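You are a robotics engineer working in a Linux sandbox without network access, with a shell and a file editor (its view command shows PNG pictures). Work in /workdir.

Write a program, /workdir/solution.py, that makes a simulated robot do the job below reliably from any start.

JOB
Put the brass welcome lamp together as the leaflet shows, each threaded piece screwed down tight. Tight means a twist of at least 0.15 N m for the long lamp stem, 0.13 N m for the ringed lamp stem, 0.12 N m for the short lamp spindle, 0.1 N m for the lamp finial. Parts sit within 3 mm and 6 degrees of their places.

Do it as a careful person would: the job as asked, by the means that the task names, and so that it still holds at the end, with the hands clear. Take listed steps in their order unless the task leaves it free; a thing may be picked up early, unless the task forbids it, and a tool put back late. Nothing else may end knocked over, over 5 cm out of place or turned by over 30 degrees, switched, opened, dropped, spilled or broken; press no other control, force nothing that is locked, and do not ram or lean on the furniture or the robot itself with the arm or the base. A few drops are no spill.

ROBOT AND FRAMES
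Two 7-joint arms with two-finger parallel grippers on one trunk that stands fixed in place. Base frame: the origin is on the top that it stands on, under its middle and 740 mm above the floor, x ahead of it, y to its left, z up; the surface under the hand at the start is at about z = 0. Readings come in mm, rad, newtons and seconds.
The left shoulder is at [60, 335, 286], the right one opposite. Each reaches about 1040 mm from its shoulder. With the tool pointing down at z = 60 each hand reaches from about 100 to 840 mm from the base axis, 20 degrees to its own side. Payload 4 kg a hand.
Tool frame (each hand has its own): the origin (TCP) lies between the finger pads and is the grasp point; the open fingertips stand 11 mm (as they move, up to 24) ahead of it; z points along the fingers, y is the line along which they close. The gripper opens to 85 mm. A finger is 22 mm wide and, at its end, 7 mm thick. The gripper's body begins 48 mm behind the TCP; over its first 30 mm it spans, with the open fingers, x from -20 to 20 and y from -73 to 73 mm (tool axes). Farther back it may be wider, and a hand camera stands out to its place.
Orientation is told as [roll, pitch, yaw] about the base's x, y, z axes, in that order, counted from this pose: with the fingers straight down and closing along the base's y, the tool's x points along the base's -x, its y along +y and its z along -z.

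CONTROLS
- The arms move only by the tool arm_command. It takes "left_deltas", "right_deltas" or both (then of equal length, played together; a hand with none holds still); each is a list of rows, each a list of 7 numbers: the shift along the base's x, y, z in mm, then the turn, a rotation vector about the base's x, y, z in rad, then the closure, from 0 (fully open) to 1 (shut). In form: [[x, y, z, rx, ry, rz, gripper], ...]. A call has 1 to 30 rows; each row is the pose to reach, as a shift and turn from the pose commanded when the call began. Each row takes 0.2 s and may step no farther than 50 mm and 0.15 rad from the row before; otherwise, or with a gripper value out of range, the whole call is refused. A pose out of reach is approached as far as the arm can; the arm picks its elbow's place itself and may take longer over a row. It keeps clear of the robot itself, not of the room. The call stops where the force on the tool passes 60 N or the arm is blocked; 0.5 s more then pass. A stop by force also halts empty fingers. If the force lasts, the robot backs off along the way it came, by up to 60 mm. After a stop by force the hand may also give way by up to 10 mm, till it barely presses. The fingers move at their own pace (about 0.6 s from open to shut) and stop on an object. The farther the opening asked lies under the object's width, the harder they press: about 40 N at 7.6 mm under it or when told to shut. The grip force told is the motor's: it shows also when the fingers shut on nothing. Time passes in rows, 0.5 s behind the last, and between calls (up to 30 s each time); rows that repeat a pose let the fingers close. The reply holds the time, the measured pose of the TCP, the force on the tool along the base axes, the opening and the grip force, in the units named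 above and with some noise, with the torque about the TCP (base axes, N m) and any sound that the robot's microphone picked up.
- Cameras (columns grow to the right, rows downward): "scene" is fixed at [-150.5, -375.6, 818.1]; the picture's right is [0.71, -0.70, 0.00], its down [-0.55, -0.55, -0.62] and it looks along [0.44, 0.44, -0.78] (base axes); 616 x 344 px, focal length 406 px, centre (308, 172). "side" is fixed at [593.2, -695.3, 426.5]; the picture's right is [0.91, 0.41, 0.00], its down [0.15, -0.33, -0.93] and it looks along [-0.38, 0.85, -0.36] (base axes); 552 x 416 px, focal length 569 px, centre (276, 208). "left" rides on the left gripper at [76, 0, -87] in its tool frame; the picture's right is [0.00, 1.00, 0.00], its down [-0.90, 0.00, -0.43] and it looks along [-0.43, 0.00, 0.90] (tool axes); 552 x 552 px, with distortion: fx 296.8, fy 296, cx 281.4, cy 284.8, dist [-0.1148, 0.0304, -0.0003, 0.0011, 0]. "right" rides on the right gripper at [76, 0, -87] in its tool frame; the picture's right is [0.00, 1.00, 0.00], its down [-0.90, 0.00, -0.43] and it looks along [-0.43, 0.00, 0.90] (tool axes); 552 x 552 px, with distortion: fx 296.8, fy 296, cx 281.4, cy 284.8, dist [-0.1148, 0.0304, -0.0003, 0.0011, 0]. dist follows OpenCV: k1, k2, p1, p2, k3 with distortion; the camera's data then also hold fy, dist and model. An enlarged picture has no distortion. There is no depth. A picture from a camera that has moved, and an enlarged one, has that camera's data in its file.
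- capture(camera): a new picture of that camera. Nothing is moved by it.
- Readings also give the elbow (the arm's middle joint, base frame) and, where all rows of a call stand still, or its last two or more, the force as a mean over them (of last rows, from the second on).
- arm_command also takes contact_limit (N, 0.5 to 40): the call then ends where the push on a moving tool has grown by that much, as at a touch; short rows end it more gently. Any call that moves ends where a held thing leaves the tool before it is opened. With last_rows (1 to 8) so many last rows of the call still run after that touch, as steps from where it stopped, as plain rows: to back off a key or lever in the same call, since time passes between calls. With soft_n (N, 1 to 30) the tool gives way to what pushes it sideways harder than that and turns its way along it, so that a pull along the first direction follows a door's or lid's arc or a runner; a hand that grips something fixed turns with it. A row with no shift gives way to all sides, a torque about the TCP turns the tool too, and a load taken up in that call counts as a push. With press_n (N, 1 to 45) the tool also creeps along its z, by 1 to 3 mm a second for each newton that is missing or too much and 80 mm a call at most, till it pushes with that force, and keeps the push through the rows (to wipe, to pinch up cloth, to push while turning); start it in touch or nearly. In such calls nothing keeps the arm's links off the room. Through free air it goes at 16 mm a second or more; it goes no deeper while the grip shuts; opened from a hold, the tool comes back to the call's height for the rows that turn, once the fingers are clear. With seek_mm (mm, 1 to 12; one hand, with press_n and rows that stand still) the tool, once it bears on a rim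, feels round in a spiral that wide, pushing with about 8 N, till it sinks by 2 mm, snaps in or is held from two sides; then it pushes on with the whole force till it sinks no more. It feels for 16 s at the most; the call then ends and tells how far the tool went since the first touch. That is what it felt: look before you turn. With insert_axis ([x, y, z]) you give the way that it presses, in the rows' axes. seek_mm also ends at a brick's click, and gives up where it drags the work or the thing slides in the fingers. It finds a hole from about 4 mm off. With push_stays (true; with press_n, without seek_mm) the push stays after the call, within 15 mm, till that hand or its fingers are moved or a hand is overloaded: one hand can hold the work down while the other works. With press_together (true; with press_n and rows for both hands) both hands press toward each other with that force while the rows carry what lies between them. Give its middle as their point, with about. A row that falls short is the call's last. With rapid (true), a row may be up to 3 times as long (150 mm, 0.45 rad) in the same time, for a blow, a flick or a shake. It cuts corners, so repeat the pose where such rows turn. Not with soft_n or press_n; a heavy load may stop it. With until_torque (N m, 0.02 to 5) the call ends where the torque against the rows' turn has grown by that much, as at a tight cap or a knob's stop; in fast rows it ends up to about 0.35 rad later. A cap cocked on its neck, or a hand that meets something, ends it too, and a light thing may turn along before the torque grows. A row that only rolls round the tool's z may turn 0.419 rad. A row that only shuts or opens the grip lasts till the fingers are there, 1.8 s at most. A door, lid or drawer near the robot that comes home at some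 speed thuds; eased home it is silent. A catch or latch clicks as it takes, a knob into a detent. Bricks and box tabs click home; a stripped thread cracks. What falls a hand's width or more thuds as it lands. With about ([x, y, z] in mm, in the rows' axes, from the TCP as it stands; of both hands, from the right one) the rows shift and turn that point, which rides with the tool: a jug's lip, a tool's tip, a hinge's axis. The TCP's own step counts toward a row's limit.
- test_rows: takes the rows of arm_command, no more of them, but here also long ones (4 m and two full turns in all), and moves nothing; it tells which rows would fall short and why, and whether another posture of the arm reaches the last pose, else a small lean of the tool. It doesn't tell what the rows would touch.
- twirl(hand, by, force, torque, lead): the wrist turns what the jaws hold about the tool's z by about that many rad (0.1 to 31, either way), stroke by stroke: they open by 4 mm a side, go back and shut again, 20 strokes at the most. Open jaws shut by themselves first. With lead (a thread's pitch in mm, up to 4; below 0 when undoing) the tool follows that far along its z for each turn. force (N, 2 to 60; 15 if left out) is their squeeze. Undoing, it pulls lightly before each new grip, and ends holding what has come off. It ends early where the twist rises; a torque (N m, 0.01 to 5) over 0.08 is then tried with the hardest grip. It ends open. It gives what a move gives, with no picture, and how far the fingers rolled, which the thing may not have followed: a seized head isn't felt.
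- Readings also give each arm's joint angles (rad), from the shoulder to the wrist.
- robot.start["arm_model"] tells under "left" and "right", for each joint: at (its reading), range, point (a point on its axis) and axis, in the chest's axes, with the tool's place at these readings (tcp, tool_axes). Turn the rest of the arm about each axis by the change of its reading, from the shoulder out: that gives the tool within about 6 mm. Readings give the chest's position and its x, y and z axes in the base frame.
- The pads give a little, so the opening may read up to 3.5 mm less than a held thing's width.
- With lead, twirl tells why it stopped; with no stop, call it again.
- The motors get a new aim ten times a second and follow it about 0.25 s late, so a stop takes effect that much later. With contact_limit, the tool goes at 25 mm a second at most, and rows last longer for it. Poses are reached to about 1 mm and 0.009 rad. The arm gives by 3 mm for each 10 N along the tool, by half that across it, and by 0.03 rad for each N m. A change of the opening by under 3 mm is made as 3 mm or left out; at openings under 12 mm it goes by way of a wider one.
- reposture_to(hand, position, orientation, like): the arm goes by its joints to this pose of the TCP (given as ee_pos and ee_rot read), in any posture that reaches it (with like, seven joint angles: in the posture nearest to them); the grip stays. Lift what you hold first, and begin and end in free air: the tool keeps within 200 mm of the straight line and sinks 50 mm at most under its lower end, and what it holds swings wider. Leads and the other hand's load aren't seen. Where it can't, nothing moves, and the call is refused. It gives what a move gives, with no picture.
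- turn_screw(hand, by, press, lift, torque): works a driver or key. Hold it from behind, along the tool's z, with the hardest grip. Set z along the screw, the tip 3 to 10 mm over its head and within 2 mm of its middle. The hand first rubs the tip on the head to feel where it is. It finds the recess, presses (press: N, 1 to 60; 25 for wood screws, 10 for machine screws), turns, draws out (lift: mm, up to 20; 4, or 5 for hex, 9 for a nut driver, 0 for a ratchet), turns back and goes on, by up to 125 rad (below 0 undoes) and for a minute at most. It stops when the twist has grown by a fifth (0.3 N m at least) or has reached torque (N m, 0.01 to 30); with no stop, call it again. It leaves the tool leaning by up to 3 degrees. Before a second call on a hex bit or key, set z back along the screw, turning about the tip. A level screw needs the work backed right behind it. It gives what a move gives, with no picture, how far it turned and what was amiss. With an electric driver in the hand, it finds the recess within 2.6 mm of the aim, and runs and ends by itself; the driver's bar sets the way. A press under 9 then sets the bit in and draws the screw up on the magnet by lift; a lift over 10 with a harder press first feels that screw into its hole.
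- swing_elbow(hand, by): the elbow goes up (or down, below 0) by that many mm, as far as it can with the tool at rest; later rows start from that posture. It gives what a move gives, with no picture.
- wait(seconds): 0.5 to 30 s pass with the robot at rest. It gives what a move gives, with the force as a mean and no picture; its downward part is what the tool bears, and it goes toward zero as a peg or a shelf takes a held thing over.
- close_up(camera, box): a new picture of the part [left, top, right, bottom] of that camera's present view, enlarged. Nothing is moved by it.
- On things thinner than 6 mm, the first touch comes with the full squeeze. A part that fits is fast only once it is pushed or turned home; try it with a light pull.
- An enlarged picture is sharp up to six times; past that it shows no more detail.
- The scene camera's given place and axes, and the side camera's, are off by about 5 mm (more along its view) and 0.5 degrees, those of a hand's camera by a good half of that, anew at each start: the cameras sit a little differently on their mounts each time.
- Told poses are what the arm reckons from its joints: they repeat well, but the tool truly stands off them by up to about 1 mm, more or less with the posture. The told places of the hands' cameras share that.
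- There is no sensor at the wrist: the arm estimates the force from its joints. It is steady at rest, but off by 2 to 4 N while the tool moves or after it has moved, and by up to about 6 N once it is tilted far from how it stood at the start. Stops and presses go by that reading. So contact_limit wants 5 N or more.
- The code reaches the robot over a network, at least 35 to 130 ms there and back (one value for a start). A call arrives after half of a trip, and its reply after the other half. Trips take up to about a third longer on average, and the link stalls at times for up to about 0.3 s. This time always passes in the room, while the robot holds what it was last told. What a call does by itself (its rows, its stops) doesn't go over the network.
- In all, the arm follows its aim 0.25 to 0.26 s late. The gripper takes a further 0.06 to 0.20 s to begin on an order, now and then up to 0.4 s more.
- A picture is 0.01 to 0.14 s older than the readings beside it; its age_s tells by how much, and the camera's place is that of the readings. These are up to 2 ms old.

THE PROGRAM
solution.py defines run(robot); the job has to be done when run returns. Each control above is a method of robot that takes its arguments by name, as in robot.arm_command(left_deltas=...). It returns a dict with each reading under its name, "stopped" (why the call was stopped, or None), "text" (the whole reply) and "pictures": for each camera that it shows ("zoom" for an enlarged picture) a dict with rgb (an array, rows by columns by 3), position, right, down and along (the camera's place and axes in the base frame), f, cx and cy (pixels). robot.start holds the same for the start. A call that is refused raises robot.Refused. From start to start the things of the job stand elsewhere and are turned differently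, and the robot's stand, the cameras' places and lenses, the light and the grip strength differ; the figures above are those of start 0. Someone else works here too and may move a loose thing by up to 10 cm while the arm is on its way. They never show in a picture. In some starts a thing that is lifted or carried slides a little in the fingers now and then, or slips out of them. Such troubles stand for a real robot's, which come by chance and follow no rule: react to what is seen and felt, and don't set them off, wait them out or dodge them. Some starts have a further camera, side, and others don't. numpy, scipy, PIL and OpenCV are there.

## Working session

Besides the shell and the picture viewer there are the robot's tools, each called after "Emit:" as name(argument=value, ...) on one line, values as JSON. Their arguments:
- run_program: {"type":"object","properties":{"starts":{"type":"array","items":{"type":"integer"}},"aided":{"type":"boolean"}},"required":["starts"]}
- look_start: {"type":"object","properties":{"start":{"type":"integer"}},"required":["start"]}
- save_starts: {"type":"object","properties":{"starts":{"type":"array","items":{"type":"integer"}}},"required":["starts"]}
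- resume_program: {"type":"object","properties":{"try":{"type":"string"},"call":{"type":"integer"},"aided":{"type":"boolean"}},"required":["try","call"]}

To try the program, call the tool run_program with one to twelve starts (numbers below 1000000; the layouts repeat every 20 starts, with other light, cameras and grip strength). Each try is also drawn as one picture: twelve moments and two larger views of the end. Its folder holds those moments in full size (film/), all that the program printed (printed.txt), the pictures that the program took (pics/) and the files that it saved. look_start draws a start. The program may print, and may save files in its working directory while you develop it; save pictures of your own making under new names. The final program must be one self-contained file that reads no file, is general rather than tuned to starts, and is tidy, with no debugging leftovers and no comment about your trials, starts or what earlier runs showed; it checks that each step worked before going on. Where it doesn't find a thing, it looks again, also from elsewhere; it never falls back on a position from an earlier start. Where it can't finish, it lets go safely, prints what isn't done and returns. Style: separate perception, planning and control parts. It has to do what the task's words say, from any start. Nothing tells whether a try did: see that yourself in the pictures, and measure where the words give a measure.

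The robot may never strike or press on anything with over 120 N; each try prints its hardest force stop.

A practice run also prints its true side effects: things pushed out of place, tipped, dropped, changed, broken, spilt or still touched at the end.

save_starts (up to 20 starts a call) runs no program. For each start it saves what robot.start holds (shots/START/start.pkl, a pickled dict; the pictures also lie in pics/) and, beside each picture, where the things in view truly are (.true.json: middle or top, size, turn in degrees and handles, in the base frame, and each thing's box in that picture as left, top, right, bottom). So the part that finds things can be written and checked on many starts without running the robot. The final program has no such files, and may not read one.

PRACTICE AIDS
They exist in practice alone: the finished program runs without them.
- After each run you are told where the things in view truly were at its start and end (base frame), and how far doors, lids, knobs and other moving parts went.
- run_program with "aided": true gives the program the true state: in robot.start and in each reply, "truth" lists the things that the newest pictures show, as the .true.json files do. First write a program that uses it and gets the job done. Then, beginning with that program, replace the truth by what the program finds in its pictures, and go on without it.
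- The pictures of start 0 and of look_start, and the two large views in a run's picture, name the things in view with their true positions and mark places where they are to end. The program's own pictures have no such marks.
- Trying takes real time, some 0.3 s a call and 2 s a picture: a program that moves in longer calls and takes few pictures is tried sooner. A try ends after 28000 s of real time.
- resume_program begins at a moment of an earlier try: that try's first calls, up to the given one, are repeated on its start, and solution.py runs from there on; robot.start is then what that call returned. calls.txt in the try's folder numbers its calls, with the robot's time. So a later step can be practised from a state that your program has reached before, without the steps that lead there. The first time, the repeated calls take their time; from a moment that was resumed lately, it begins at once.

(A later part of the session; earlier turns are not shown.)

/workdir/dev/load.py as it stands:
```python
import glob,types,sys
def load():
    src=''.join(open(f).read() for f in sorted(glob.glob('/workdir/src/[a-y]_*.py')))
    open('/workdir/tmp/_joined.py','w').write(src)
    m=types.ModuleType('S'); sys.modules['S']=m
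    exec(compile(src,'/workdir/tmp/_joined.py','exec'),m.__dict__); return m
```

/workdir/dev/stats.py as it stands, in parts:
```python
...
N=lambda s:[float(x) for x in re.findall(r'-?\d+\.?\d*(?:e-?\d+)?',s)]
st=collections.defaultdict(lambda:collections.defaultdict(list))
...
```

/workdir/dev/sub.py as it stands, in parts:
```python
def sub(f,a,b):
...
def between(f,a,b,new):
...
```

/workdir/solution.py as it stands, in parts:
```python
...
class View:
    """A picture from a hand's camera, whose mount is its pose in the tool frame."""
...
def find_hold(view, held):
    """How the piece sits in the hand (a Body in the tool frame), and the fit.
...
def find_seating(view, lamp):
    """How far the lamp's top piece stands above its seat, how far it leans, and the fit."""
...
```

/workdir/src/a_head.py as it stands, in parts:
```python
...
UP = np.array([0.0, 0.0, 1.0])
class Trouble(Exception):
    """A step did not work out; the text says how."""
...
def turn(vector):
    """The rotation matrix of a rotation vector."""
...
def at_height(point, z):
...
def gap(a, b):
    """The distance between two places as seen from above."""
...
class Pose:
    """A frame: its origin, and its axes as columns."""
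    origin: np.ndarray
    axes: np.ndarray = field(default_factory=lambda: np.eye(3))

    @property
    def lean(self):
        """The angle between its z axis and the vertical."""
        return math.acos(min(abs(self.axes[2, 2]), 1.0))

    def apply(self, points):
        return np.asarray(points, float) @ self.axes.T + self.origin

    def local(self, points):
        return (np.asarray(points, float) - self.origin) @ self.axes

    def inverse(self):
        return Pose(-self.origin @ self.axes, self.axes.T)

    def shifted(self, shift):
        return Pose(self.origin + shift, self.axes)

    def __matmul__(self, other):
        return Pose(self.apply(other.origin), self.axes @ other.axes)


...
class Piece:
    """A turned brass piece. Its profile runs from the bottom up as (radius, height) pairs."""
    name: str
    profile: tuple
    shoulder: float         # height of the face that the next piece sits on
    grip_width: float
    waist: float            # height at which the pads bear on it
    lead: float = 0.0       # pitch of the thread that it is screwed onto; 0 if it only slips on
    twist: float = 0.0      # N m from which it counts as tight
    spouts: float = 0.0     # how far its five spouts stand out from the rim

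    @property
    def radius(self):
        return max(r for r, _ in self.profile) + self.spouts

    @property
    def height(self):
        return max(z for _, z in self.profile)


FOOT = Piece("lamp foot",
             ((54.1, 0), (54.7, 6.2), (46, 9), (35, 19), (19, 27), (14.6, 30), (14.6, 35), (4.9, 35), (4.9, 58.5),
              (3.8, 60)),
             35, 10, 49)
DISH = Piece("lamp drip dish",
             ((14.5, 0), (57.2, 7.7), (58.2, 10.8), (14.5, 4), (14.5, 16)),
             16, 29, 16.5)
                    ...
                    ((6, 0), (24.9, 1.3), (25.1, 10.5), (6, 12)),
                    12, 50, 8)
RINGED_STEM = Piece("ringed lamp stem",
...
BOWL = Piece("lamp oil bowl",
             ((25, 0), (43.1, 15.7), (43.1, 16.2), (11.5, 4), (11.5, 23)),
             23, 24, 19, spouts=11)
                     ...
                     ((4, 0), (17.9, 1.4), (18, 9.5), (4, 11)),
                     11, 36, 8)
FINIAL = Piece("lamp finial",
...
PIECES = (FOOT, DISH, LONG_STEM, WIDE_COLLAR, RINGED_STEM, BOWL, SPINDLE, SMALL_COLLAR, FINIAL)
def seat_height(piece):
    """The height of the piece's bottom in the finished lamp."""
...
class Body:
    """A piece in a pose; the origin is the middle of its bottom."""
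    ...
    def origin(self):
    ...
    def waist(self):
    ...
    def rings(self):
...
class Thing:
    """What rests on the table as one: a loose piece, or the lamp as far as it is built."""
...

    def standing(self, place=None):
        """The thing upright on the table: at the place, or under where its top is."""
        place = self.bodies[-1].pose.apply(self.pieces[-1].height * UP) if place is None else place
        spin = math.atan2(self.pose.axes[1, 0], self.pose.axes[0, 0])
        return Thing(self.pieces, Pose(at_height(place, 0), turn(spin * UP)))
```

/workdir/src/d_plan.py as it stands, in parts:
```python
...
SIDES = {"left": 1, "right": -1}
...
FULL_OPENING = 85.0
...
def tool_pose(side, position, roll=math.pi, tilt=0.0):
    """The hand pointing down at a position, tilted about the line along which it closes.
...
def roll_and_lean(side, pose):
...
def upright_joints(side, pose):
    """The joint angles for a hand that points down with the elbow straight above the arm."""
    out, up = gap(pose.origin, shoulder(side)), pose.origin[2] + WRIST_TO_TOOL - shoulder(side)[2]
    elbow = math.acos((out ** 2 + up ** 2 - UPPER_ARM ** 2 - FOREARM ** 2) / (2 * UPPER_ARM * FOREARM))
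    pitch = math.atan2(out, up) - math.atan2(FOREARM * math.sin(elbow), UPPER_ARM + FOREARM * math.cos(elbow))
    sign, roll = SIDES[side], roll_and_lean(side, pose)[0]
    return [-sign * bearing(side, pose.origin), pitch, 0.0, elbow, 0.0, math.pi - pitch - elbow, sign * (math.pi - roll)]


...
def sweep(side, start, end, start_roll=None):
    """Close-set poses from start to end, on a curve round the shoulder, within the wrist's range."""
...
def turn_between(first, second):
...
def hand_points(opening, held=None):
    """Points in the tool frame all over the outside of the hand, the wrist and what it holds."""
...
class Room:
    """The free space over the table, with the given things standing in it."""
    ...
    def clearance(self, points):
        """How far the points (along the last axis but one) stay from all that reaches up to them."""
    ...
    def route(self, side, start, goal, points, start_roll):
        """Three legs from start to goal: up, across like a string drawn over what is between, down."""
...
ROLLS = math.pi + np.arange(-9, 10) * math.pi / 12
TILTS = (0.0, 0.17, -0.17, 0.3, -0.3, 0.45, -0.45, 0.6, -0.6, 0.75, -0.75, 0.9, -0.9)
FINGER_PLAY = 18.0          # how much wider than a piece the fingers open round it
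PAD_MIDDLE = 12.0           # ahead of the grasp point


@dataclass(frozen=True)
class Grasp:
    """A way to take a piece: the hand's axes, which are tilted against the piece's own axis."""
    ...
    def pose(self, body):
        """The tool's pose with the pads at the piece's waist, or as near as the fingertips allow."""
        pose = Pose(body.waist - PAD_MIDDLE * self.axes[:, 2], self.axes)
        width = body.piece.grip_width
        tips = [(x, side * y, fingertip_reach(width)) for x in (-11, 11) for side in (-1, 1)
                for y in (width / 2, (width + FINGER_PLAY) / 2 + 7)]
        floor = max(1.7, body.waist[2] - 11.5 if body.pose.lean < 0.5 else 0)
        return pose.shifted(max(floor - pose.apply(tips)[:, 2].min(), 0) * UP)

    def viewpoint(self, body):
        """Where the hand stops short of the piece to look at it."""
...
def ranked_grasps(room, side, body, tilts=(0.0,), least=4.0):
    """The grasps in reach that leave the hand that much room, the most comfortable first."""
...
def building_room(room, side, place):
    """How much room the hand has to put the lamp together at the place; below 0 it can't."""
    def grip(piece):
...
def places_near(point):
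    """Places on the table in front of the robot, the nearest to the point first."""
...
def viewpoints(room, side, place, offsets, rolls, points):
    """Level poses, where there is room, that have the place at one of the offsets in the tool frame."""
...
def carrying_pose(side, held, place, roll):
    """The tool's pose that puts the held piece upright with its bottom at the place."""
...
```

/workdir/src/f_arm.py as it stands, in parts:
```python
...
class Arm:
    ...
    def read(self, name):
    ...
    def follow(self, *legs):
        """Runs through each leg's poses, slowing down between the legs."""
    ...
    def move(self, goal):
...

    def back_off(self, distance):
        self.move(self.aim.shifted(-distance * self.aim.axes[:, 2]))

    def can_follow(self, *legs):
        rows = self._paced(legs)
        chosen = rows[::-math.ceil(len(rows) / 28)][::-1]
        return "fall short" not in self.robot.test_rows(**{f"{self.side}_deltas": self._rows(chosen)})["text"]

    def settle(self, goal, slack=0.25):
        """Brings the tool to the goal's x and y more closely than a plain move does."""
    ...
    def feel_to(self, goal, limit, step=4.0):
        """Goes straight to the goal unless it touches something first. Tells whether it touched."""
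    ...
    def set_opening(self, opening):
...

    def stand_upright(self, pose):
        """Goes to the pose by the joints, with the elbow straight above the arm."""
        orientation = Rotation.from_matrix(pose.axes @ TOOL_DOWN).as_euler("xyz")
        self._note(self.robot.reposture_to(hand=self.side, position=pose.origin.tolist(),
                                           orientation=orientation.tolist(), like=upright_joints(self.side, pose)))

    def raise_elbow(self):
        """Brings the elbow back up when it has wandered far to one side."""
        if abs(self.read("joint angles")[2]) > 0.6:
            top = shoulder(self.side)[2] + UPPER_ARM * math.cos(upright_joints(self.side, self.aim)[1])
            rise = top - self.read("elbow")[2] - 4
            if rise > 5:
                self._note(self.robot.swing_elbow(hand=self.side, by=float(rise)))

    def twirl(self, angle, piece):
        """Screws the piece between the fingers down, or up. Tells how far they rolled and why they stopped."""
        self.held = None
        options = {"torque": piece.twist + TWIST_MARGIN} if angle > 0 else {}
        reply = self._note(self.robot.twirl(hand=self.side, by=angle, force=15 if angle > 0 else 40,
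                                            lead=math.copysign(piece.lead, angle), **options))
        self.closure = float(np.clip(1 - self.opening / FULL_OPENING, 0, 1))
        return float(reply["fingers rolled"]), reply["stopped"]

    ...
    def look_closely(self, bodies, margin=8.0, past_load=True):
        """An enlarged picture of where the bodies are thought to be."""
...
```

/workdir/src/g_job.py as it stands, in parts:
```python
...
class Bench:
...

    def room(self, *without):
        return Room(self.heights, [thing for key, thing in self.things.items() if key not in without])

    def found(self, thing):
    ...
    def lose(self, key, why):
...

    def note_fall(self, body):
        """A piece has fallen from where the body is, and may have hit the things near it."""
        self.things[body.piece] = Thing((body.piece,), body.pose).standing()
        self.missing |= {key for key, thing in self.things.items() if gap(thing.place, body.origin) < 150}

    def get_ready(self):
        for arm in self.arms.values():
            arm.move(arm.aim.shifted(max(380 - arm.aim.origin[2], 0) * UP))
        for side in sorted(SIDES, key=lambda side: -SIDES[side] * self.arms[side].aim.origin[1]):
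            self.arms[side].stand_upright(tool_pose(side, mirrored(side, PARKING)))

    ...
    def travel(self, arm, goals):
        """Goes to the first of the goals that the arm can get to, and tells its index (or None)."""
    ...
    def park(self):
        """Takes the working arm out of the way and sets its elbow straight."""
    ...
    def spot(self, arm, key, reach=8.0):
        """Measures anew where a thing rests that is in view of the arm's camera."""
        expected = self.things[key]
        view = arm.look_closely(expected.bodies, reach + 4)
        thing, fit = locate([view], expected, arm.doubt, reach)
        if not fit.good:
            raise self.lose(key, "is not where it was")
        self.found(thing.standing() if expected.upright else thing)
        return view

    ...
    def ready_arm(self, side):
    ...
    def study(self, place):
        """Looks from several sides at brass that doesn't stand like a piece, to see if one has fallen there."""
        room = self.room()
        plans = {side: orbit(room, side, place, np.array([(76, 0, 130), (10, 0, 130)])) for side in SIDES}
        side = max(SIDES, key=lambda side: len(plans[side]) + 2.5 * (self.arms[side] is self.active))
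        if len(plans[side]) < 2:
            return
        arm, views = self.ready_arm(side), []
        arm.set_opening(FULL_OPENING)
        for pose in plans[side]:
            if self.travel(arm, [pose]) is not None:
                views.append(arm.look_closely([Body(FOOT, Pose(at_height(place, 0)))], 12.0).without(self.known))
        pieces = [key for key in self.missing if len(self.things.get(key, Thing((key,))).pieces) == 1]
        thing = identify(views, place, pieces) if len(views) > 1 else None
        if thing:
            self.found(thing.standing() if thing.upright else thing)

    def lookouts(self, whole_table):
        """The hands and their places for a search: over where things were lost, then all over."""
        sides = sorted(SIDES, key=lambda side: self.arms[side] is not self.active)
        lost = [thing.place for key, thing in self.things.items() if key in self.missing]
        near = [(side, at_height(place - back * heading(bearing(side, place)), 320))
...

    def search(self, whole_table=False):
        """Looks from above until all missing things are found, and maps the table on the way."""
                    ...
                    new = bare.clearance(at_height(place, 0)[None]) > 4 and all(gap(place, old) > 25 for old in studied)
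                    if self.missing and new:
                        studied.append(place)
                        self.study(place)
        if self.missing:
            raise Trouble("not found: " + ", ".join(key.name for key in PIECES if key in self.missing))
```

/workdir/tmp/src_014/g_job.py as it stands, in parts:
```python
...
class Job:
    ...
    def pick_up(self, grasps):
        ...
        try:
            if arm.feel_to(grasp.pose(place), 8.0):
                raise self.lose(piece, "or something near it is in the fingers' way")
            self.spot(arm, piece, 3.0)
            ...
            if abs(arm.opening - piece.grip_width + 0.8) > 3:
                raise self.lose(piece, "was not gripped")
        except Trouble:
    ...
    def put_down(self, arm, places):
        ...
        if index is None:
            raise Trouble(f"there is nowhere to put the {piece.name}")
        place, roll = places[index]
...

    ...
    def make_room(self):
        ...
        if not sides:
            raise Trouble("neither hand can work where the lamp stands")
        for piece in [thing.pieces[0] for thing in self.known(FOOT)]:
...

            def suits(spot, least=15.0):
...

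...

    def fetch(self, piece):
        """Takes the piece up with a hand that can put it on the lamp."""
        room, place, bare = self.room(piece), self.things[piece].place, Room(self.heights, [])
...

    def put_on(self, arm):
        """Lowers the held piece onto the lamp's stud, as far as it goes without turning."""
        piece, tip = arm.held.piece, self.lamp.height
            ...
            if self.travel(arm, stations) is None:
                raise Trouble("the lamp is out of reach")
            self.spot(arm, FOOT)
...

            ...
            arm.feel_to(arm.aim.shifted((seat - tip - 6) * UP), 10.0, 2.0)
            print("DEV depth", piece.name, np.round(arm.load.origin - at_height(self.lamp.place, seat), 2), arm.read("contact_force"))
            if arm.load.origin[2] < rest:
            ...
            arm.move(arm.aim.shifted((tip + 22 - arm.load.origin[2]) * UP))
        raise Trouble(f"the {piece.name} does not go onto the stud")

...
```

```bash
cd /workdir && cat dev/hooks.py dev/d.py dev/build.py dev/stats.py dev/sub.py; ls runs
```

```text
# ---- development hooks (not part of the final program)
import pickle, traceback
np.set_printoptions(suppress=True, linewidth=250)
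DEV = {"views": [], "tag": "", "truth": {}}
_vinit = View.__init__
def _vkeep(self, picture, tool, opening, mount, held=None):
    _vinit(self, picture, tool, opening, mount, held)
    p = {k: v for k, v in picture.items() if k != "rgb"}
    p["png"] = cv2.imencode(".png", picture["rgb"][:, :, ::-1])[1].tobytes()
    job = DEV.get("job")
    DEV["views"].append(dict(picture=p, tool=(tool.origin, tool.axes), opening=opening, mount=(mount.origin, mount.axes), tag=DEV["tag"],
        side=job.active.side if job and job.active else None,
        held=(job.active.held.piece.name, job.active.held.origin, job.active.held.pose.axes) if job and job.active and job.active.held else None,
        things={k.name: (len(t.pieces), t.place, t.spin) for k, t in job.things.items() if k not in job.missing} if job else None))
View.__init__ = _vkeep
class _Robot:
    def __init__(s, r): s.r = r; s.start = r.start; s.Refused = r.Refused; s.clock = 0
    def __getattr__(s, n):
        def call(**kw):
            rep = getattr(s.r, n)(**kw)
            s.clock = rep.get("clock", s.clock)
            for t in rep.get("truth") or []: DEV["truth"][t["name"]] = t
            ex = [l for l in rep["text"].split("\n") if any(w in l for w in ("heard", "leant", "out of reach", "fall short", "left the", "slid")) or (l.startswith("stopped") and "twist" not in l and "contact_limit" not in kw)]
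            if ex: print(f"   [{s.clock:.0f}] {n}: {' | '.join(ex)[:260]}")
            return rep
        return call
def _r(x, n=1): return np.round(np.array(x, float), n).tolist()
def _wrap(name, after=None):
    f = getattr(Job, name)
    def g(self, *a, **k):
        old = DEV["tag"]; DEV["tag"] = old + "/" + name
        try: out = f(self, *a, **k)
        finally: DEV["tag"] = old
        text = after(self, out, *a, **k) if after else ""
        if text and not (name == "spot" and "calibrate" in old): print(f"[{self.robot.clock:.0f} v{len(DEV['views'])}] {name} {text}")
        return out
    setattr(Job, name, g)
def _err(key, thing):
    t = DEV["truth"].get(key.name)
    return _r(thing.place[:2] - t["centre"][:2]) if t else ""
_wrap("look_around")
_wrap("calibrate", lambda s, o, side: f"{side} {_r(s.arms[side].mount.origin - (76, 0, -87), 2)}")
_wrap("spot", lambda s, o, arm, key, *a: f"{key.name} {_r(s.things[key].place[:2], 2)} {_err(key, s.things[key])} {DEV['fit']}")
_wrap("pick_up", lambda s, o, g: f"{o.side} {o.piece.name} roll {o.roll:.2f} tilt {o.tilt} held {_r(s.active.held.origin, 2)} w {s.active.opening} F {s.active.read('grasp_force')}")
_wrap("put_down", lambda s, o, *a: "done")
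for _n in ("put_on", "tighten", "inspect", "check_hold"): _wrap(_n)
_wrap("search", lambda s, o, *a, **k: "")
_wrap("add", lambda s, o, piece: f"{piece.name} DONE")
_loc = locate
def locate(*a, **k):
    t, f = _loc(*a, **k); DEV["fit"] = f"z {f.values[2]:.2f} sup {f.support:.2f}/{f.agreement:.2f}"; return t, f
_jinit = Job.__init__
def _jkeep(self, robot): _jinit(self, robot); DEV["job"] = self
Job.__init__ = _jkeep
_run = run
def run(robot):
    try: _run(_Robot(robot))
    except Exception: traceback.print_exc(file=__import__("sys").stdout)
    finally:
        job = DEV.get("job")
        pickle.dump(dict(views=DEV["views"], heights=job.heights), open("dev.pkl", "wb"))
        print("-" * 1500 + "\nEND", job.robot.clock, [p.name for p in job.finished][-1])
import sys; sys.path.insert(0,'dev')
from load import load; S=load()
import pickle,numpy as np,cv2,time
np.set_printoptions(suppress=True,linewidth=200)
P={p.name:p for p in S.PIECES}
def dl(run): return pickle.load(open(f'runs/{run}/dev.pkl','rb'))
def held(d): return S.Body(P[d['held'][0]],S.Pose(d['held'][1],d['held'][2])) if d['held'] else None
a_=np.arcsin(.4298); RIG=S.Pose(np.array([76,0,-87.]),np.array([[0,1,0],[-np.cos(a_),0,-np.sin(a_)],[-np.sin(a_),0,np.cos(a_)]]).T)
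def mnt(m): return S.Pose(*m) if isinstance(m,tuple) else m if isinstance(m,S.Pose) else RIG@S.nudge(m)
def vec(m):
    p=RIG.inverse()@mnt(m); return np.array([*p.origin,*cv2.Rodrigues(p.axes)[0].ravel()])
def mk(d,mount=None,hide=False):
    p=dict(d['picture']); p['rgb']=cv2.imdecode(np.frombuffer(p['png'],np.uint8),1)[:,:,::-1]
    tool=S.Pose(*d['tool']); h=held(d) if hide else None
    v=S.View(p,tool,d['opening'],mnt(d['mount'] if mount is None else mount),S.Body(h.piece,tool@h.pose) if h else None); v.raw=p['rgb']; return v
def thing(d,name):
    n,pl,sp=d['things'][name]; i=S.PIECES.index(P[name]); return S.Thing(S.PIECES[i:i+n],pl,sp)
def overlay(v,cam,bodies,gain=1.4,dots=True):
    im=np.clip(v.raw[:,:,::-1]*gain,0,255).astype(np.uint8); im[v.hidden>0]//=2
    if not dots: return im
    o=S.Outline(v,cam,bodies,0.8); px=np.vstack([cam.project(b.pose.apply(q)) for b,q in zip(bodies,o.points)]); m=o.misses(cam,bodies)
    for q,f,e in zip(px,o.found,m): cv2.circle(im,tuple(np.round(q*16).astype(int)),24,(0,255,0) if f and abs(e)<.3 else (0,255,255) if f else (0,0,255),-1,cv2.LINE_AA,4)
    return im
def sheet(ims,cols,size=400,out='tmp/m1.png'):
    ims=[cv2.resize(i,(size,size),interpolation=cv2.INTER_AREA) for i in ims]
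    while len(ims)%cols: ims.append(ims[0]*0)
    cv2.imwrite(out,np.vstack([np.hstack(ims[i:i+cols]) for i in range(0,len(ims),cols)]))
import glob,sys
src=''.join(open(f).read() for f in sorted(glob.glob('/workdir/src/[a-y]_*.py')))
for f in sys.argv[1:]: src+='\n\n'+open(f).read()
open('/workdir/solution.py','w').write(src); compile(src,'solution.py','exec'); print(src.count('\n'),'lines')
import sys,glob,re,numpy as np,collections
np.set_printoptions(suppress=True,linewidth=200,precision=2)
N=lambda s:[float(x) for x in re.findall(r'-?\d+\.?\d*(?:e-?\d+)?',s)]
st=collections.defaultdict(lambda:collections.defaultdict(list))
for f in sorted(glob.glob(f'runs/{sys.argv[1]}_*/printed.txt')):
    piece=None; tw=0; ev=[]
    for l in open(f):
        m=re.search(r'pick_up (\w+) (.*) roll (\S+) tilt (\S+) .* w (\S+) F (\S+)',l)
        if m:
            piece=m[2]; tw=0; st[piece]['w'].append(float(m[5]))
            if float(m[4]): ev.append(f'tilt {piece} {m[4]}')
        elif l.startswith('DEV hold'):
            v=N(l); st[piece]['hold'].append(v[:3]+[v[6]])
            if abs(v[2])>1.5 or v[6]<v[13]-.08: ev.append(f'slide {piece} {v[:7]} {v[7:]}' if v[6]<v[13]-.08 else f'slide {piece} {v[2]:.1f}')
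        elif l.startswith('DEV depth'): st[piece]['depth'].append(N(l)[:3])
        elif l.startswith('DEV twirl'): tw+=N(l)[0]
        elif l.startswith('DEV seat'):
            v=N(l); st[piece]['seat'].append([v[4],np.hypot(v[5],v[6])*100,v[8]])
            if tw: st[piece]['tw'].append(tw)
        elif 'put_down' in l: ev.append(f'moved {piece}')
        elif not re.match(r'\[\d+ v|DEV|---|END|\s+\[\d+\] test_rows',l) : ev.append(l.strip()[:150])
    print(f.split('/')[1],'|'.join(ev)[:int(sys.argv[2]) if len(sys.argv)>2 else 700])
for p,d in st.items():
    print(p)
    for k,v in d.items(): v=np.array(v); print('   ',k,len(v),'min',v.min(0).round(2),'med',np.median(v,0).round(2),'max',v.max(0).round(2))
def sub(f,a,b):
    s=open(f).read(); assert s.count(a)==1,(f,a,s.count(a)); open(f,'w').write(s.replace(a,b))
def between(f,a,b,new):
    s=open(f).read(); i=s.index(a); j=s.index(b,i+1) if b else len(s); open(f,'w').write(s[:i]+new+s[j:])
002_start4
003_start4
004_start4
005_start4
006_start19
007_start3
008_start3
009_start3
010_start1
010_start9
011_start13
011_start16
011_start2
011_start8
012_start19
012_start7
013_start19
013_start3
014_start0
014_start10
014_start11
014_start12
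014_start14
014_start15
014_start17
014_start18
014_start2
014_start5
014_start6
014_start8
```

```bash
cd /workdir && for r in 014_start0 014_start15 014_start18; do echo $r; grep "DEV twirl" runs/$r/printed.txt | awk '{printf "%s/%s/%s ", $3, $(NF-1), $NF}'; echo; grep -c swing_elbow runs/$r/calls.txt; done; grep -v "DEV" runs/014_start12/printed.txt | tail -12 | cut -c1-260
```

```text
014_start0
6.999/2.43/-0.257 6.999/1.71/-0.532 5.131/2.74/-0.302 0.017/2.68/-0.314 6.999/-0.72/-1.407 6.999/-0.02/-1.234 4.869/1.81/-0.761 0.017/3.8/-0.248 6.999/2.43/0.529 6.999/1.72/0.654 6.999/-0.02/0.876 6.999/-0.02/0.867 6.999/-0.01/0.852 3.002/1.65/0.344 0.017/3.81/-0.134 6.999/2.43/0.646 6.999/1.71/0.738 6.999/-0.02/0.885 6.999/-0.02/0.885 6.999/-0.01/0.881 3.002/1.62/0.382 0.017/3.82/-0.058 
5
014_start15
6.999/2.42/-0.475 6.999/1.71/-0.625 4.765/2.93/-0.312 0.017/2.87/-0.326 6.999/2.42/-0.489 6.999/1.71/-0.653 4.765/2.9/-0.356 0.035/2.84/-0.374 6.999/2.42/-0.529 6.999/1.71/-0.679 6.999/-0.02/-1.107 6.999/-0.02/-1.098 6.999/-0.02/-1.096 3.194/1.46/-0.733 0.035/3.61/-0.215 6.999/2.42/-0.52 6.999/1.7/-0.679 6.999/-0.02/-1.098 6.999/-0.01/-1.093 6.999/-0.02/-1.093 3.072/1.59/-0.698 0.035/3.68/-0.213 
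2
014_start18
6.999/2.42/0.031 6.999/1.7/0.175 5.009/2.85/-0.199 0.0/2.82/-0.195 6.999/2.42/-0.326 6.999/1.7/-0.197 5.061/2.72/-0.419 0.017/2.67/-0.407 6.999/2.42/-0.504 6.999/1.7/-0.394 6.999/3.13/-0.602 6.999/2.4/-0.485 6.999/1.69/-0.38 2.653/1.67/-0.377 0.017/3.82/-0.723 6.999/2.42/-0.496 6.999/1.7/-0.449 6.999/3.12/-0.62 6.999/2.4/-0.534 6.999/1.68/-0.45 2.635/1.49/-0.436 0.035/3.77/-0.705 
4
[261 v39] spot wide lamp collar [186.28, -18.67] [0.3, 0.3] z 0.08 sup 0.97/0.97
[267 v40] spot wide lamp collar [186.16, -18.59] [0.2, 0.4] z -0.05 sup 0.98/0.98
[270 v40] pick_up right wide lamp collar roll 3.14 tilt 0.0 held [0.01, 0.0, 22.9] w 48.4 F 24.1
   [274] arm_command: stopped in row 11 (right hand): the held thing left the tool; the commanded pose is now the measured one
wide lamp collar: the wide lamp collar has slipped out of the hand
wide lamp collar: not found: wide lamp collar
wide lamp collar: not found: wide lamp collar
wide lamp collar: not found: wide lamp collar
wide lamp collar: not found: wide lamp collar
wide lamp collar: not found: wide lamp collar
--------------------------------------------------------------------------------------------------------------------------------------------------------------------------------------------------------------------------------------------------------------------
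END 712.7 long lamp stem
```

```bash
cd /workdir && cat > src/h_job.py <<'EOF'


# --------------------------------------------------------------------------------------------------
# Control: the job
# --------------------------------------------------------------------------------------------------

ATTEMPTS = 10               # for each step
SEAT_SLACK = (2.0, 0.07)    # how far a piece may stand above its seat, and lean


class Job(Bench):
    """The handling of the pieces, and the steps that put the lamp together."""

    def __init__(self, robot):
        super().__init__(robot)
        self.refusal = robot.Refused
        self.finished = [FOOT]

    # ---- loose pieces

    def check_hold(self, arm):
        """Measures anew how the piece sits in the hand. Tells whether it is seen there."""
        held, fit = find_hold(arm.look_closely([arm.load], 10.0, past_load=False), arm.held)
        if fit.good:
            arm.held = held
        return fit.good

    def pick_up(self, piece, grasps):
        """Takes a piece with the first of the grasps that the arm can get to. Tells whether there is one."""
        if not grasps:
            return False
        arm = self.ready_arm(grasps[0].side)
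        arm.set_opening(FULL_OPENING)
        room, body = self.room(), self.things[piece].top
        grasp = next((grasp for grasp in grasps[:12]
                      if arm.can_follow(*self.route(arm, grasp.viewpoint(body), room),
                                        [grasp.viewpoint(body), grasp.pose(body)])), None)
        if grasp is None or self.travel(arm, [grasp.viewpoint(body)]) is None:
            return False
        self.spot(arm, piece)
        body = self.things[piece].top
        arm.set_opening(piece.grip_width + FINGER_PLAY)
        arm.move(grasp.viewpoint(body))
        try:
            if arm.feel_to(grasp.pose(body), 8.0):
                raise self.lose(piece, "or something near it is in the fingers' way")
            self.spot(arm, piece, 3.0)
            arm.settle(grasp.pose(self.things[piece].top), 0.45)
            if not arm.grip(self.things[piece].top):
                raise self.lose(piece, "was not gripped")
        except Trouble:
            arm.set_opening(piece.grip_width + FINGER_PLAY)
            arm.move(grasp.viewpoint(body))
            raise
        del self.things[piece]
        arm.move(arm.aim.shifted(25 * UP))
        return True

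    def free_places(self, side, piece, tilt, near, suits=lambda place: True):
        """Some places near a point, each with a roll, where a hand so tilted can stand the piece."""
        room = self.room(piece)
        bodies = (Body(piece, Pose(place)) for place in places_near(near)
                  if room.clearance(place[None]) > piece.radius + 25 and suits(place))
        return list(islice(((body.origin, roll_and_lean(side, grasp.pose(body))[0]) for body in bodies
                            for grasp in ranked_grasps(room, side, body, [tilt], 12.0)[:1]), 0, 60, 3))

    def put_down(self, arm, places):
        """Stands the held piece on the table, at the first of the places that the arm can get to."""
        piece = arm.held.piece
        index = self.travel(arm, (carrying_pose(arm.side, arm.held, place + 50 * UP, roll) for place, roll in places))
        if index is None:
            raise Trouble(f"there is nowhere to put the {piece.name}")
        place, roll = places[index]
        if self.check_hold(arm):
            arm.move(carrying_pose(arm.side, arm.held, place + 15 * UP, roll))
        arm.lower_load(-4.0, 2.0, 8.0)
        self.found(Thing((piece,), arm.load.pose).standing(arm.load.origin))
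        arm.let_go()

    def free_hand(self):
        """Leaves the working hand open and empty."""
        arm = self.active
        if arm and arm.held:
            self.search()
            tilt = math.asin(arm.held.pose.axes[0, 2])
            self.put_down(arm, self.free_places(arm.side, arm.held.piece, tilt, arm.load.origin))
        elif arm and arm.closure:
            arm.set_opening(arm.opening + FINGER_PLAY)

    # ---- bringing the pieces within reach

    def builders(self):
        """The sides whose hands can put the lamp together where it stands, the handier one first."""
        bare = Room(self.heights, [])
        ease = {side: building_room(bare, side, self.lamp.place) for side in SIDES}
        return sorted((side for side in SIDES if ease[side] >= 0), reverse=True,
                      key=lambda side: (self.arms[side].calibrated, self.arms[side] is self.active, ease[side]))

    def handy_places(self, piece, least):
        """A test of whether the piece could be taken at a place, with that much room, when its turn has come."""
        turn_of = PIECES.index(piece)
        later = [thing for thing in self.known if PIECES.index(thing.pieces[0]) > turn_of]
        room, sides = Room(self.heights, later + [Thing(PIECES[:turn_of], self.lamp.pose)]), self.builders()
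        return lambda place: (gap(place, self.lamp.place) > DISH.radius + piece.radius + least and any(
            ranked_grasps(room, side, Body(piece, Pose(place)), least=least) for side in sides))

    def relocate(self, piece, suits):
        """Stands a piece at the nearest free place that suits. Tells whether a hand could."""
        room, thing = self.room(piece), self.things[piece]
        sides = sorted(SIDES, key=lambda side: not self.arms[side].calibrated)
        for least, tilt, side, lying in product((8.0, 0.0), TILTS, sides, thing.readings()):
            grasps = ranked_grasps(room, side, lying.top, [tilt], least)
            places = grasps and self.free_places(side, piece, tilt, thing.place, suits)
            if places:
                self.things[piece] = lying
                if self.pick_up(piece, grasps):
                    self.put_down(self.active, places)
                    return True
        return False

    def make_room(self):
        """Stands up the pieces that have fallen, and moves those that are out of reach or too near the lamp."""
        if not self.builders() and len(self.lamp.pieces) == 1:
            bare = Room(self.heights, [])
            self.relocate(FOOT, lambda place: max(building_room(bare, side, place) for side in SIDES) > 15)
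        if not self.builders():
            raise Trouble("neither hand can work where the lamp stands")
        for piece in PIECES[len(self.lamp.pieces):]:
            thing = self.things.get(piece)
            if piece not in self.missing and not (thing.upright and self.handy_places(piece, 6.0)(thing.place)):
                self.relocate(piece, self.handy_places(piece, 15.0))

    def fetch(self, piece):
        """Takes the piece up with a hand that can put it on the lamp."""
        thing = self.things[piece]
        if not thing.upright:
            raise self.lose(piece, "cannot be stood up")
        for side in self.builders():
            if self.pick_up(piece, ranked_grasps(self.room(piece), side, thing.top)):
                return self.active
        handy = self.handy_places(piece, 15.0)
        self.relocate(piece, lambda place: gap(place, thing.place) > 60 and handy(place))
        raise Trouble(f"the {piece.name} was out of reach")

    # ---- work on the lamp

    def stack(self, body):
        """Notes that the piece is on the lamp. Only the bowl's spouts tell a turn about its axis."""
        axes = body.pose.axes if body.piece is BOWL else self.lamp.pose.axes
        self.things[FOOT] = Thing(self.lamp.pieces + (body.piece,), Pose(self.lamp.place, axes)).standing(self.lamp.place)
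        self.things.pop(body.piece, None)
        self.missing.discard(body.piece)

    def unstack(self):
        self.things[FOOT] = Thing(self.lamp.pieces[:-1], self.lamp.pose)

    def take_aim(self, arm, attempt):
        """Stops beside the lamp's stud to measure where it stands and how the piece sits in the hand."""
        piece, slid_from = arm.held.piece, arm.held.origin
        height = self.lamp.height + 30 + arm.held.origin[2]
        rolls = sorted(ROLLS, key=lambda roll: abs(roll - math.pi - 0.8 * attempt * (-1) ** attempt))
        near = math.copysign(1, tool_pose(arm.side, self.lamp.place, rolls[0]).axes[:, 1] @ (self.lamp.place - arm.aim.origin))
        offsets = [(45, 95 * near, height), (45, -95 * near, height), (76, 0, height), (35, 0, height)]
        room, points = self.room(), hand_points(arm.opening, arm.held)
        stations = (pose for some in (rolls[:5], rolls[5:]) for pose in viewpoints(room, arm.side, self.lamp.place, offsets, some, points))
        if self.travel(arm, stations) is None:
            raise Trouble("the lamp is out of reach")
        self.spot(arm, FOOT)
        if not self.check_hold(arm) or arm.held.pose.lean > 0.04 or arm.held.origin[2] > slid_from[2] + 12:
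            raise Trouble(f"the {piece.name} has shifted in the hand")

    def put_on(self, arm):
        """Lowers the held piece onto the lamp's stud, as far as it goes without turning."""
        piece, tip = arm.held.piece, self.lamp.height
        seat = seat_height(piece)
        highest = tip - 1.5 if piece.lead else seat + 1.5
        for attempt in range(3):
            self.take_aim(arm, attempt)
            roll = roll_and_lean(arm.side, Pose(self.lamp.place, arm.aim.axes))[0]
            above, near, close = (carrying_pose(arm.side, arm.held, at_height(self.lamp.place, z), roll)
                                  for z in (arm.load.origin[2], tip + 10, tip + 2.5))
            arm.follow([arm.aim, above], [above, near])
            arm.settle(close)
            borne = arm.lower_load(seat - 6, highest, 10.0)
            print("DEV depth", piece.name, np.round(arm.load.origin - at_height(self.lamp.place, seat), 2), arm.read("contact_force"), borne)
            if borne and seat - 2 < arm.load.origin[2] < highest:
                return self.stack(arm.load)
            arm.move(arm.aim.shifted((tip + 30 - arm.load.origin[2]) * UP))
        raise Trouble(f"the {piece.name} does not go onto the stud")

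    def twirl_top(self, arm, angle):
        """Turns the lamp's top piece and centres the open hand on it again. Tells what twirl does."""
        rolled, stopped = arm.twirl(angle, self.lamp.pieces[-1])
        print("DEV twirl", rolled, stopped, np.round(arm.pose.origin - self.lamp.top.origin, 1), np.round(roll_and_lean(arm.side, arm.pose)[1], 3), round(arm.roll, 2), arm.read("joint angles")[2], arm.opening)
        if arm.opening > self.lamp.pieces[-1].grip_width + 2:
            arm.follow(sweep(arm.side, arm.aim, tool_pose(arm.side, at_height(self.lamp.place, arm.aim.origin[2])), arm.roll))
        return rolled, stopped

    def tighten(self, arm):
        """Screws the top piece down. Tells whether it has held against the torque twice in a row."""
        resisted = False
        for _ in range(14):
            rolled, stopped = self.twirl_top(arm, 2.0 if resisted else 7.0)
            if stopped and "torque" not in stopped:
                break
            if stopped and resisted and abs(rolled) < 0.5:
                return True
            resisted = bool(stopped)
        return False

    def inspect(self, arm):
        """Looks at the lamp from the side. Tells how far its top piece stands above its seat, and leans."""
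        piece, height = self.lamp.pieces[-1], max(self.lamp.height + 42, 105)
        arm.move(arm.aim.shifted(max(height - arm.aim.origin[2], 0) * UP))
        arm.set_opening(FULL_OPENING)
        stations = list(viewpoints(self.room(), arm.side, self.lamp.place, [(-95, 0, height), (-60, 0, height)],
                                   sorted(ROLLS, key=lambda roll: abs(roll - arm.roll)), hand_points(FULL_OPENING)))
        views = []
        while len(views) < 3 and self.travel(arm, stations) is not None:
            views.append(arm.look_closely(self.lamp.bodies))
            lamp, rise, lean, fit = find_seating(views[-1], self.lamp)
            print("DEV seat", np.round([*(lamp.place - self.lamp.place)[:2], rise, lean], 3), round(fit.support, 2), round(fit.agreement, 2), fit.points)
            if fit.good:
                self.found(lamp)
                return rise, lean
            stations = [pose for pose in stations if np.linalg.norm(turn_between(pose, arm.aim)) > 0.9]
        if not (views and locate(views, Thing(self.lamp.pieces[:-1], self.lamp.pose), arm.doubt)[1].good):
            raise self.lose(FOOT, "is not where it was")
        self.unstack()
        self.things[piece] = Thing((piece,), self.lamp.pose)
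        raise self.lose(piece, "is not on the lamp")

    def reach_for_top(self):
        """Brings an open hand round the lamp's top piece. Tells the arm and the piece's body."""
        if not self.builders():
            raise Trouble("neither hand can work where the lamp stands")
        arm = self.ready_arm(self.builders()[0])
        rise, _ = self.inspect(arm)
        top = Body(self.lamp.top.piece, self.lamp.top.pose.shifted(rise * UP))
        grasp = Grasp(arm.side, tool_pose(arm.side, top.origin).axes, 0.0)
        arm.set_opening(top.piece.grip_width + FINGER_PLAY)
        if self.travel(arm, [grasp.viewpoint(top)]) is None or arm.feel_to(grasp.pose(top), 8.0):
            raise Trouble(f"the {top.piece.name} cannot be reached on the lamp")
        return arm, top

    def take_off(self):
        """Takes the top piece off the lamp again."""
        arm, top = self.reach_for_top()
        in_hand = arm.pose.inverse() @ top.pose
        for _ in range(10 if top.piece.lead else 0):
            if self.twirl_top(arm, -7.0)[1]:
                break
        if not arm.grip(Body(top.piece, arm.pose @ in_hand)) or arm.feel_to(arm.aim.shifted(45 * UP), 8.0):
            arm.let_go()
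            raise Trouble(f"the {top.piece.name} does not come off the lamp")
        self.unstack()

    # ---- the course of the job

    def add(self, piece):
        """One step of the leaflet, from whatever state an earlier attempt has left."""
        self.free_hand()
        if self.active and self.active.elbow_astray:
            self.park()
        self.search()
        for key in self.missing & {FOOT, piece}:
            raise Trouble(f"the {key.name} is not found")
        if piece in self.lamp.pieces:
            arm, _ = self.reach_for_top()
        else:
            self.make_room()
            arm = self.fetch(piece)
            self.put_on(arm)
        tight = not piece.lead or self.tighten(arm)
        arm.release(piece)
        rise, lean = self.inspect(arm)
        if not tight or rise > SEAT_SLACK[0] or lean > SEAT_SLACK[1]:
            self.take_off()
            raise Trouble(f"the {piece.name} did not come to sit fast")
        self.finished.append(piece)

    def note_fall(self, body):
        """A piece has fallen from where the body is. It may be on the stud, or have hit the things near it."""
        self.things[body.piece] = Thing((body.piece,), body.pose).standing()
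        self.missing |= {key for key, thing in self.things.items() if gap(thing.place, body.origin) < 150}
        if PIECES.index(body.piece) == len(self.lamp.pieces) and gap(body.origin, self.lamp.place) < 12:
            self.stack(body)

    def withdraw(self):
        self.free_hand()
        self.park()

    def persist(self, step, *arguments):
        """Tries a step until it works. Tells whether it did."""
        for _ in range(ATTEMPTS):
            try:
                step(*arguments)
                return True
            except (Trouble, self.refusal) as trouble:
                print(f"Setback: {trouble}")
                if isinstance(trouble, Drop):
                    self.note_fall(trouble.load)
        return False

    def build(self):
        """Does as much of the job as it can, and tells the pieces that are not done."""
        if self.persist(self.get_ready) and self.persist(self.search, True):
            for piece in PIECES[1:]:
                if not self.persist(self.add, piece):
                    break
        self.persist(self.withdraw)
        return [piece for piece in PIECES if piece not in self.finished]


def run(robot):
    undone = Job(robot).build()
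    print("Not done: " + ", ".join(piece.name for piece in undone) if undone else "The lamp is put together.")
EOF
python3 - <<'EOF'
import sys; sys.path.insert(0,'dev')
from sub import *
sub('src/a_head.py','''    spouts: float = 0.0     # how far its five spouts stand out from the rim
''','''    spouts: float = 0.0     # how far its five spouts stand out from the rim
    reversible: bool = False
''')
sub('src/a_head.py','''                    12, 50, 8)''','''                    12, 50, 8, reversible=True)''')
sub('src/a_head.py','''                     11, 36, 8)''','''                     11, 36, 8, reversible=True)''')
sub('src/a_head.py','''    @property
    def height(self):
        """Of its highest point over the table."""
        return self.bodies[-1].rings()[..., 2].max()
''','''    @property
    def top(self):
        return self.bodies[-1]

    @property
    def height(self):
        """Of its highest point over the table."""
        return self.top.rings()[..., 2].max()
''')
sub('src/a_head.py','''    def standing(self, place=None):
        """The thing upright on the table: at the place, or under where its top is."""
        place = self.bodies[-1].pose.apply(self.pieces[-1].height * UP) if place is None else place
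''','''    def readings(self):
        """The poses that look like this one, the more upright first: a collar is alike on both faces."""
        piece = self.pieces[0]
        flipped = Thing(self.pieces, self.pose @ Pose(piece.height * UP, turn((math.pi, 0, 0))))
        return sorted([self, flipped] if piece.reversible else [self], key=lambda thing: -thing.pose.axes[2, 2])

    def standing(self, place=None):
        """The thing upright on the table: at the place, or under where its top is."""
        place = self.top.pose.apply(self.pieces[-1].height * UP) if place is None else place
''')
sub('src/d_plan.py','''        floor = max(1.7, body.waist[2] - 11.5 if body.pose.lean < 0.5 else 0)
        return pose.shifted(max(floor - pose.apply(tips)[:, 2].min(), 0) * UP)
''','''        too_deep = max(TIP_GAP, body.piece.waist - 11.5) - body.pose.local(pose.apply(tips))[:, 2].min()
        pose = pose.shifted(max(too_deep, 0) * body.pose.axes[:, 2])
        return pose.shifted(max(TIP_GAP - pose.apply(tips)[:, 2].min(), 0) * UP)
''')
sub('src/d_plan.py','''PAD_MIDDLE = 12.0           # ahead of the grasp point
''','''PAD_MIDDLE = 12.0           # ahead of the grasp point
TIP_GAP = 1.7               # between the fingertips and what a piece stands on
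''')
between('src/f_arm.py','    def raise_elbow(self):','    def twirl(self','')
sub('src/f_arm.py','''    @property
    def load(self):''','''    @property
    def elbow_astray(self):
        return abs(self.read("joint angles")[2]) > 0.6

    @property
    def load(self):''')
between('src/f_arm.py','    def back_off(self, distance):','    def can_follow','')
sub('src/f_arm.py','''    def stand_upright(self, pose):''','''    def grip(self, body):
        """Shuts the fingers on the body. Tells whether they have met something as wide as it is."""
        self.set_opening(0)
        if abs(self.opening - body.piece.grip_width + 0.8) < 3:
            pose = self.pose.inverse() @ body.pose
            self.held = Body(body.piece, pose.shifted((0, -self.pose.local(body.waist)[1], 0)))
        return self.held is not None

    def lower_load(self, lowest, expected, limit):
        """Lowers the load until it is borne, pushing once more if that is above the expected height."""
        for _ in range(2):
            borne = self.feel_to(self.aim.shifted((lowest - self.load.origin[2]) * UP), limit, 2.0)
            if self.load.origin[2] < expected:
                break
        return borne

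    def release(self, piece):
        """Opens the fingers round the piece."""
        self.held = None
        self.set_opening(piece.grip_width + FINGER_PLAY)

    def let_go(self):
        """Releases the load and draws the hand back from it."""
        if self.held:
            back = 42 - self.held.rings()[..., 2].min()
            self.release(self.held.piece)
            self.move(self.aim.shifted(-back * self.aim.axes[:, 2]))

    def stand_upright(self, pose):''')
between('src/g_job.py','    def note_fall(self, body):','    def get_ready','')
sub('src/g_job.py','''        if thing:
            self.found(thing.standing() if thing.upright else thing)
''','''        if thing:
            thing = thing.readings()[0]
            self.found(thing.standing() if thing.upright else thing)
''')
sub('src/g_job.py','''        sides = sorted(SIDES, key=lambda side: self.arms[side] is not self.active)
''','''        sides = sorted(SIDES, key=lambda side: self.arms[side] is not self.active)[:1 if self.laden else 2]
''')
sub('src/g_job.py','''    def room(self, *without):''','''    @property
    def laden(self):
        return bool(self.active and self.active.held)

    def room(self, *without):''')
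sub('src/g_job.py','''                    if self.missing and new:''','''                    if self.missing and new and not self.laden:''')
sub('src/g_job.py','''        if self.missing:
            raise Trouble("not found: " + ", ".join(key.name for key in PIECES if key in self.missing))
''','')
EOF
git init -q . 2>/dev/null; mv src/g_job.py src/g_bench.py
cat > dev/hooks.py <<'EOF'
# ---- development hooks (not part of the final program)
import pickle, traceback
np.set_printoptions(suppress=True, linewidth=250)
DEV = {"views": [], "tag": "", "truth": {}, "clock": 0}
_vinit = View.__init__
def _vkeep(self, picture, tool, opening, mount, held=None):
    _vinit(self, picture, tool, opening, mount, held)
    p = {k: v for k, v in picture.items() if k != "rgb"}
    p["png"] = cv2.imencode(".png", picture["rgb"][:, :, ::-1])[1].tobytes()
    job = DEV.get("job")
    DEV["views"].append(dict(picture=p, tool=(tool.origin, tool.axes), opening=opening, mount=(mount.origin, mount.axes), tag=DEV["tag"],
        side=job.active.side if job and job.active else None,
        held=(job.active.held.piece.name, job.active.held.origin, job.active.held.pose.axes) if job and job.active and job.active.held else None,
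        things={k.name: (len(t.pieces), t.place, t.pose.axes) for k, t in job.things.items()} if job else None,
        missing=[k.name for k in job.missing] if job else None))
View.__init__ = _vkeep
class _Robot:
    def __init__(s, r): s.r = r; s.start = r.start; s.Refused = r.Refused
    def __getattr__(s, n):
        def call(**kw):
            if "before" in DEV: kw = DEV["before"](s.r, n, kw) or kw
            rep = getattr(s.r, n)(**kw)
            DEV["clock"] = rep.get("clock", DEV["clock"])
            for t in rep.get("truth") or []: DEV["truth"][t["name"]] = t
            ex = [l for l in rep["text"].split("\n") if any(w in l for w in ("heard", "leant", "out of reach", "fall short", "left the", "slid")) or (l.startswith("stopped") and "twist" not in l and "contact_limit" not in kw)]
            if ex: print(f"   [{DEV['clock']:.0f}] {n}: {' | '.join(ex)[:200]}")
            return rep
        return call
def _r(x, n=1): return np.round(np.array(x, float), n).tolist()
def _wrap(name, after=None):
    f = getattr(Job, name)
    def g(self, *a, **k):
        old = DEV["tag"]; DEV["tag"] = old + "/" + name
        try: out = f(self, *a, **k)
        finally: DEV["tag"] = old
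        text = after(self, out, *a, **k) if after else ""
        if text and not (name == "spot" and "calibrate" in old): print(f"[{DEV['clock']:.0f} v{len(DEV['views'])}] {name} {text}")
        return out
    setattr(Job, name, g)
def _err(key, thing):
    t = DEV["truth"].get(key.name)
    return _r(thing.place[:2] - t["centre"][:2]) if t else ""
_wrap("look_around", lambda s, o, arm: f"strays {[_r(p[:2], 0) for p in o[1]]}" if o[1] and len(s.missing) < 3 else "")
_wrap("calibrate", lambda s, o, side: f"{side} {_r(s.arms[side].mount.origin - (76, 0, -87), 2)}")
_wrap("spot", lambda s, o, arm, key, *a: f"{key.name} {_r(s.things[key].place[:2], 2)} {_err(key, s.things[key])} {DEV['fit']}")
_wrap("pick_up", lambda s, o, piece, g: o and f"{s.active.side} {piece.name} roll {s.active.roll:.2f} tilt {g[0].tilt} held {_r(s.active.held.origin, 2)} w {s.active.opening} F {s.active.read('grasp_force')}")
_wrap("put_down", lambda s, o, *a: "done")
_wrap("study", lambda s, o, place: f"{_r(place, 0)} -> missing {[k.name for k in s.missing]}")
for _n in ("put_on", "take_aim", "tighten", "inspect", "check_hold", "search", "reach_for_top"): _wrap(_n)
_wrap("take_off", lambda s, o: "done")
_wrap("add", lambda s, o, piece: f"{piece.name} DONE")
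_loc = locate
def locate(*a, **k):
    t, f = _loc(*a, **k); DEV["fit"] = f"z {f.values[2]:.2f} sup {f.support:.2f}/{f.agreement:.2f}"; return t, f
_jinit = Job.__init__
def _jkeep(self, robot): _jinit(self, robot); DEV["job"] = self
Job.__init__ = _jkeep
_run = run
def run(robot):
    try: _run(_Robot(robot))
    except Exception: traceback.print_exc(file=__import__("sys").stdout)
    finally:
        job = DEV.get("job")
        pickle.dump(dict(views=DEV["views"], heights=job.heights), open("dev.pkl", "wb"))
        print("-" * 1500 + "\nEND", DEV["clock"], [p.name for p in job.finished][-1])
EOF
rm -rf .git
python3 - <<'EOF'
import sys; sys.path.insert(0,'dev')
from sub import *
sub('dev/d.py',"return S.Thing(S.PIECES[i:i+n],pl,sp)","return S.Thing(S.PIECES[i:i+n],S.Pose(pl,sp if np.ndim(sp) else S.turn(sp*S.UP)))")
sub('dev/stats.py',"v=N(l); st[piece]['seat'].append([v[4],np.hypot(v[5],v[6])*100,v[8]])","v=N(l); st[piece]['seat'].append([v[2],v[3]*100,v[5]])")
EOF
python3 dev/build.py dev/hooks.py; cat dev/load.py; python3 -m pyflakes solution.py 2>&1 | head
```

```text
1664 lines
import glob,types,sys
def load():
    src=''.join(open(f).read() for f in sorted(glob.glob('/workdir/src/[a-y]_*.py')))
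    open('/workdir/tmp/_joined.py','w').write(src)
    m=types.ModuleType('S'); sys.modules['S']=m
    exec(compile(src,'/workdir/tmp/_joined.py','exec'),m.__dict__); return m
python3.13: No module named pyflakes
```

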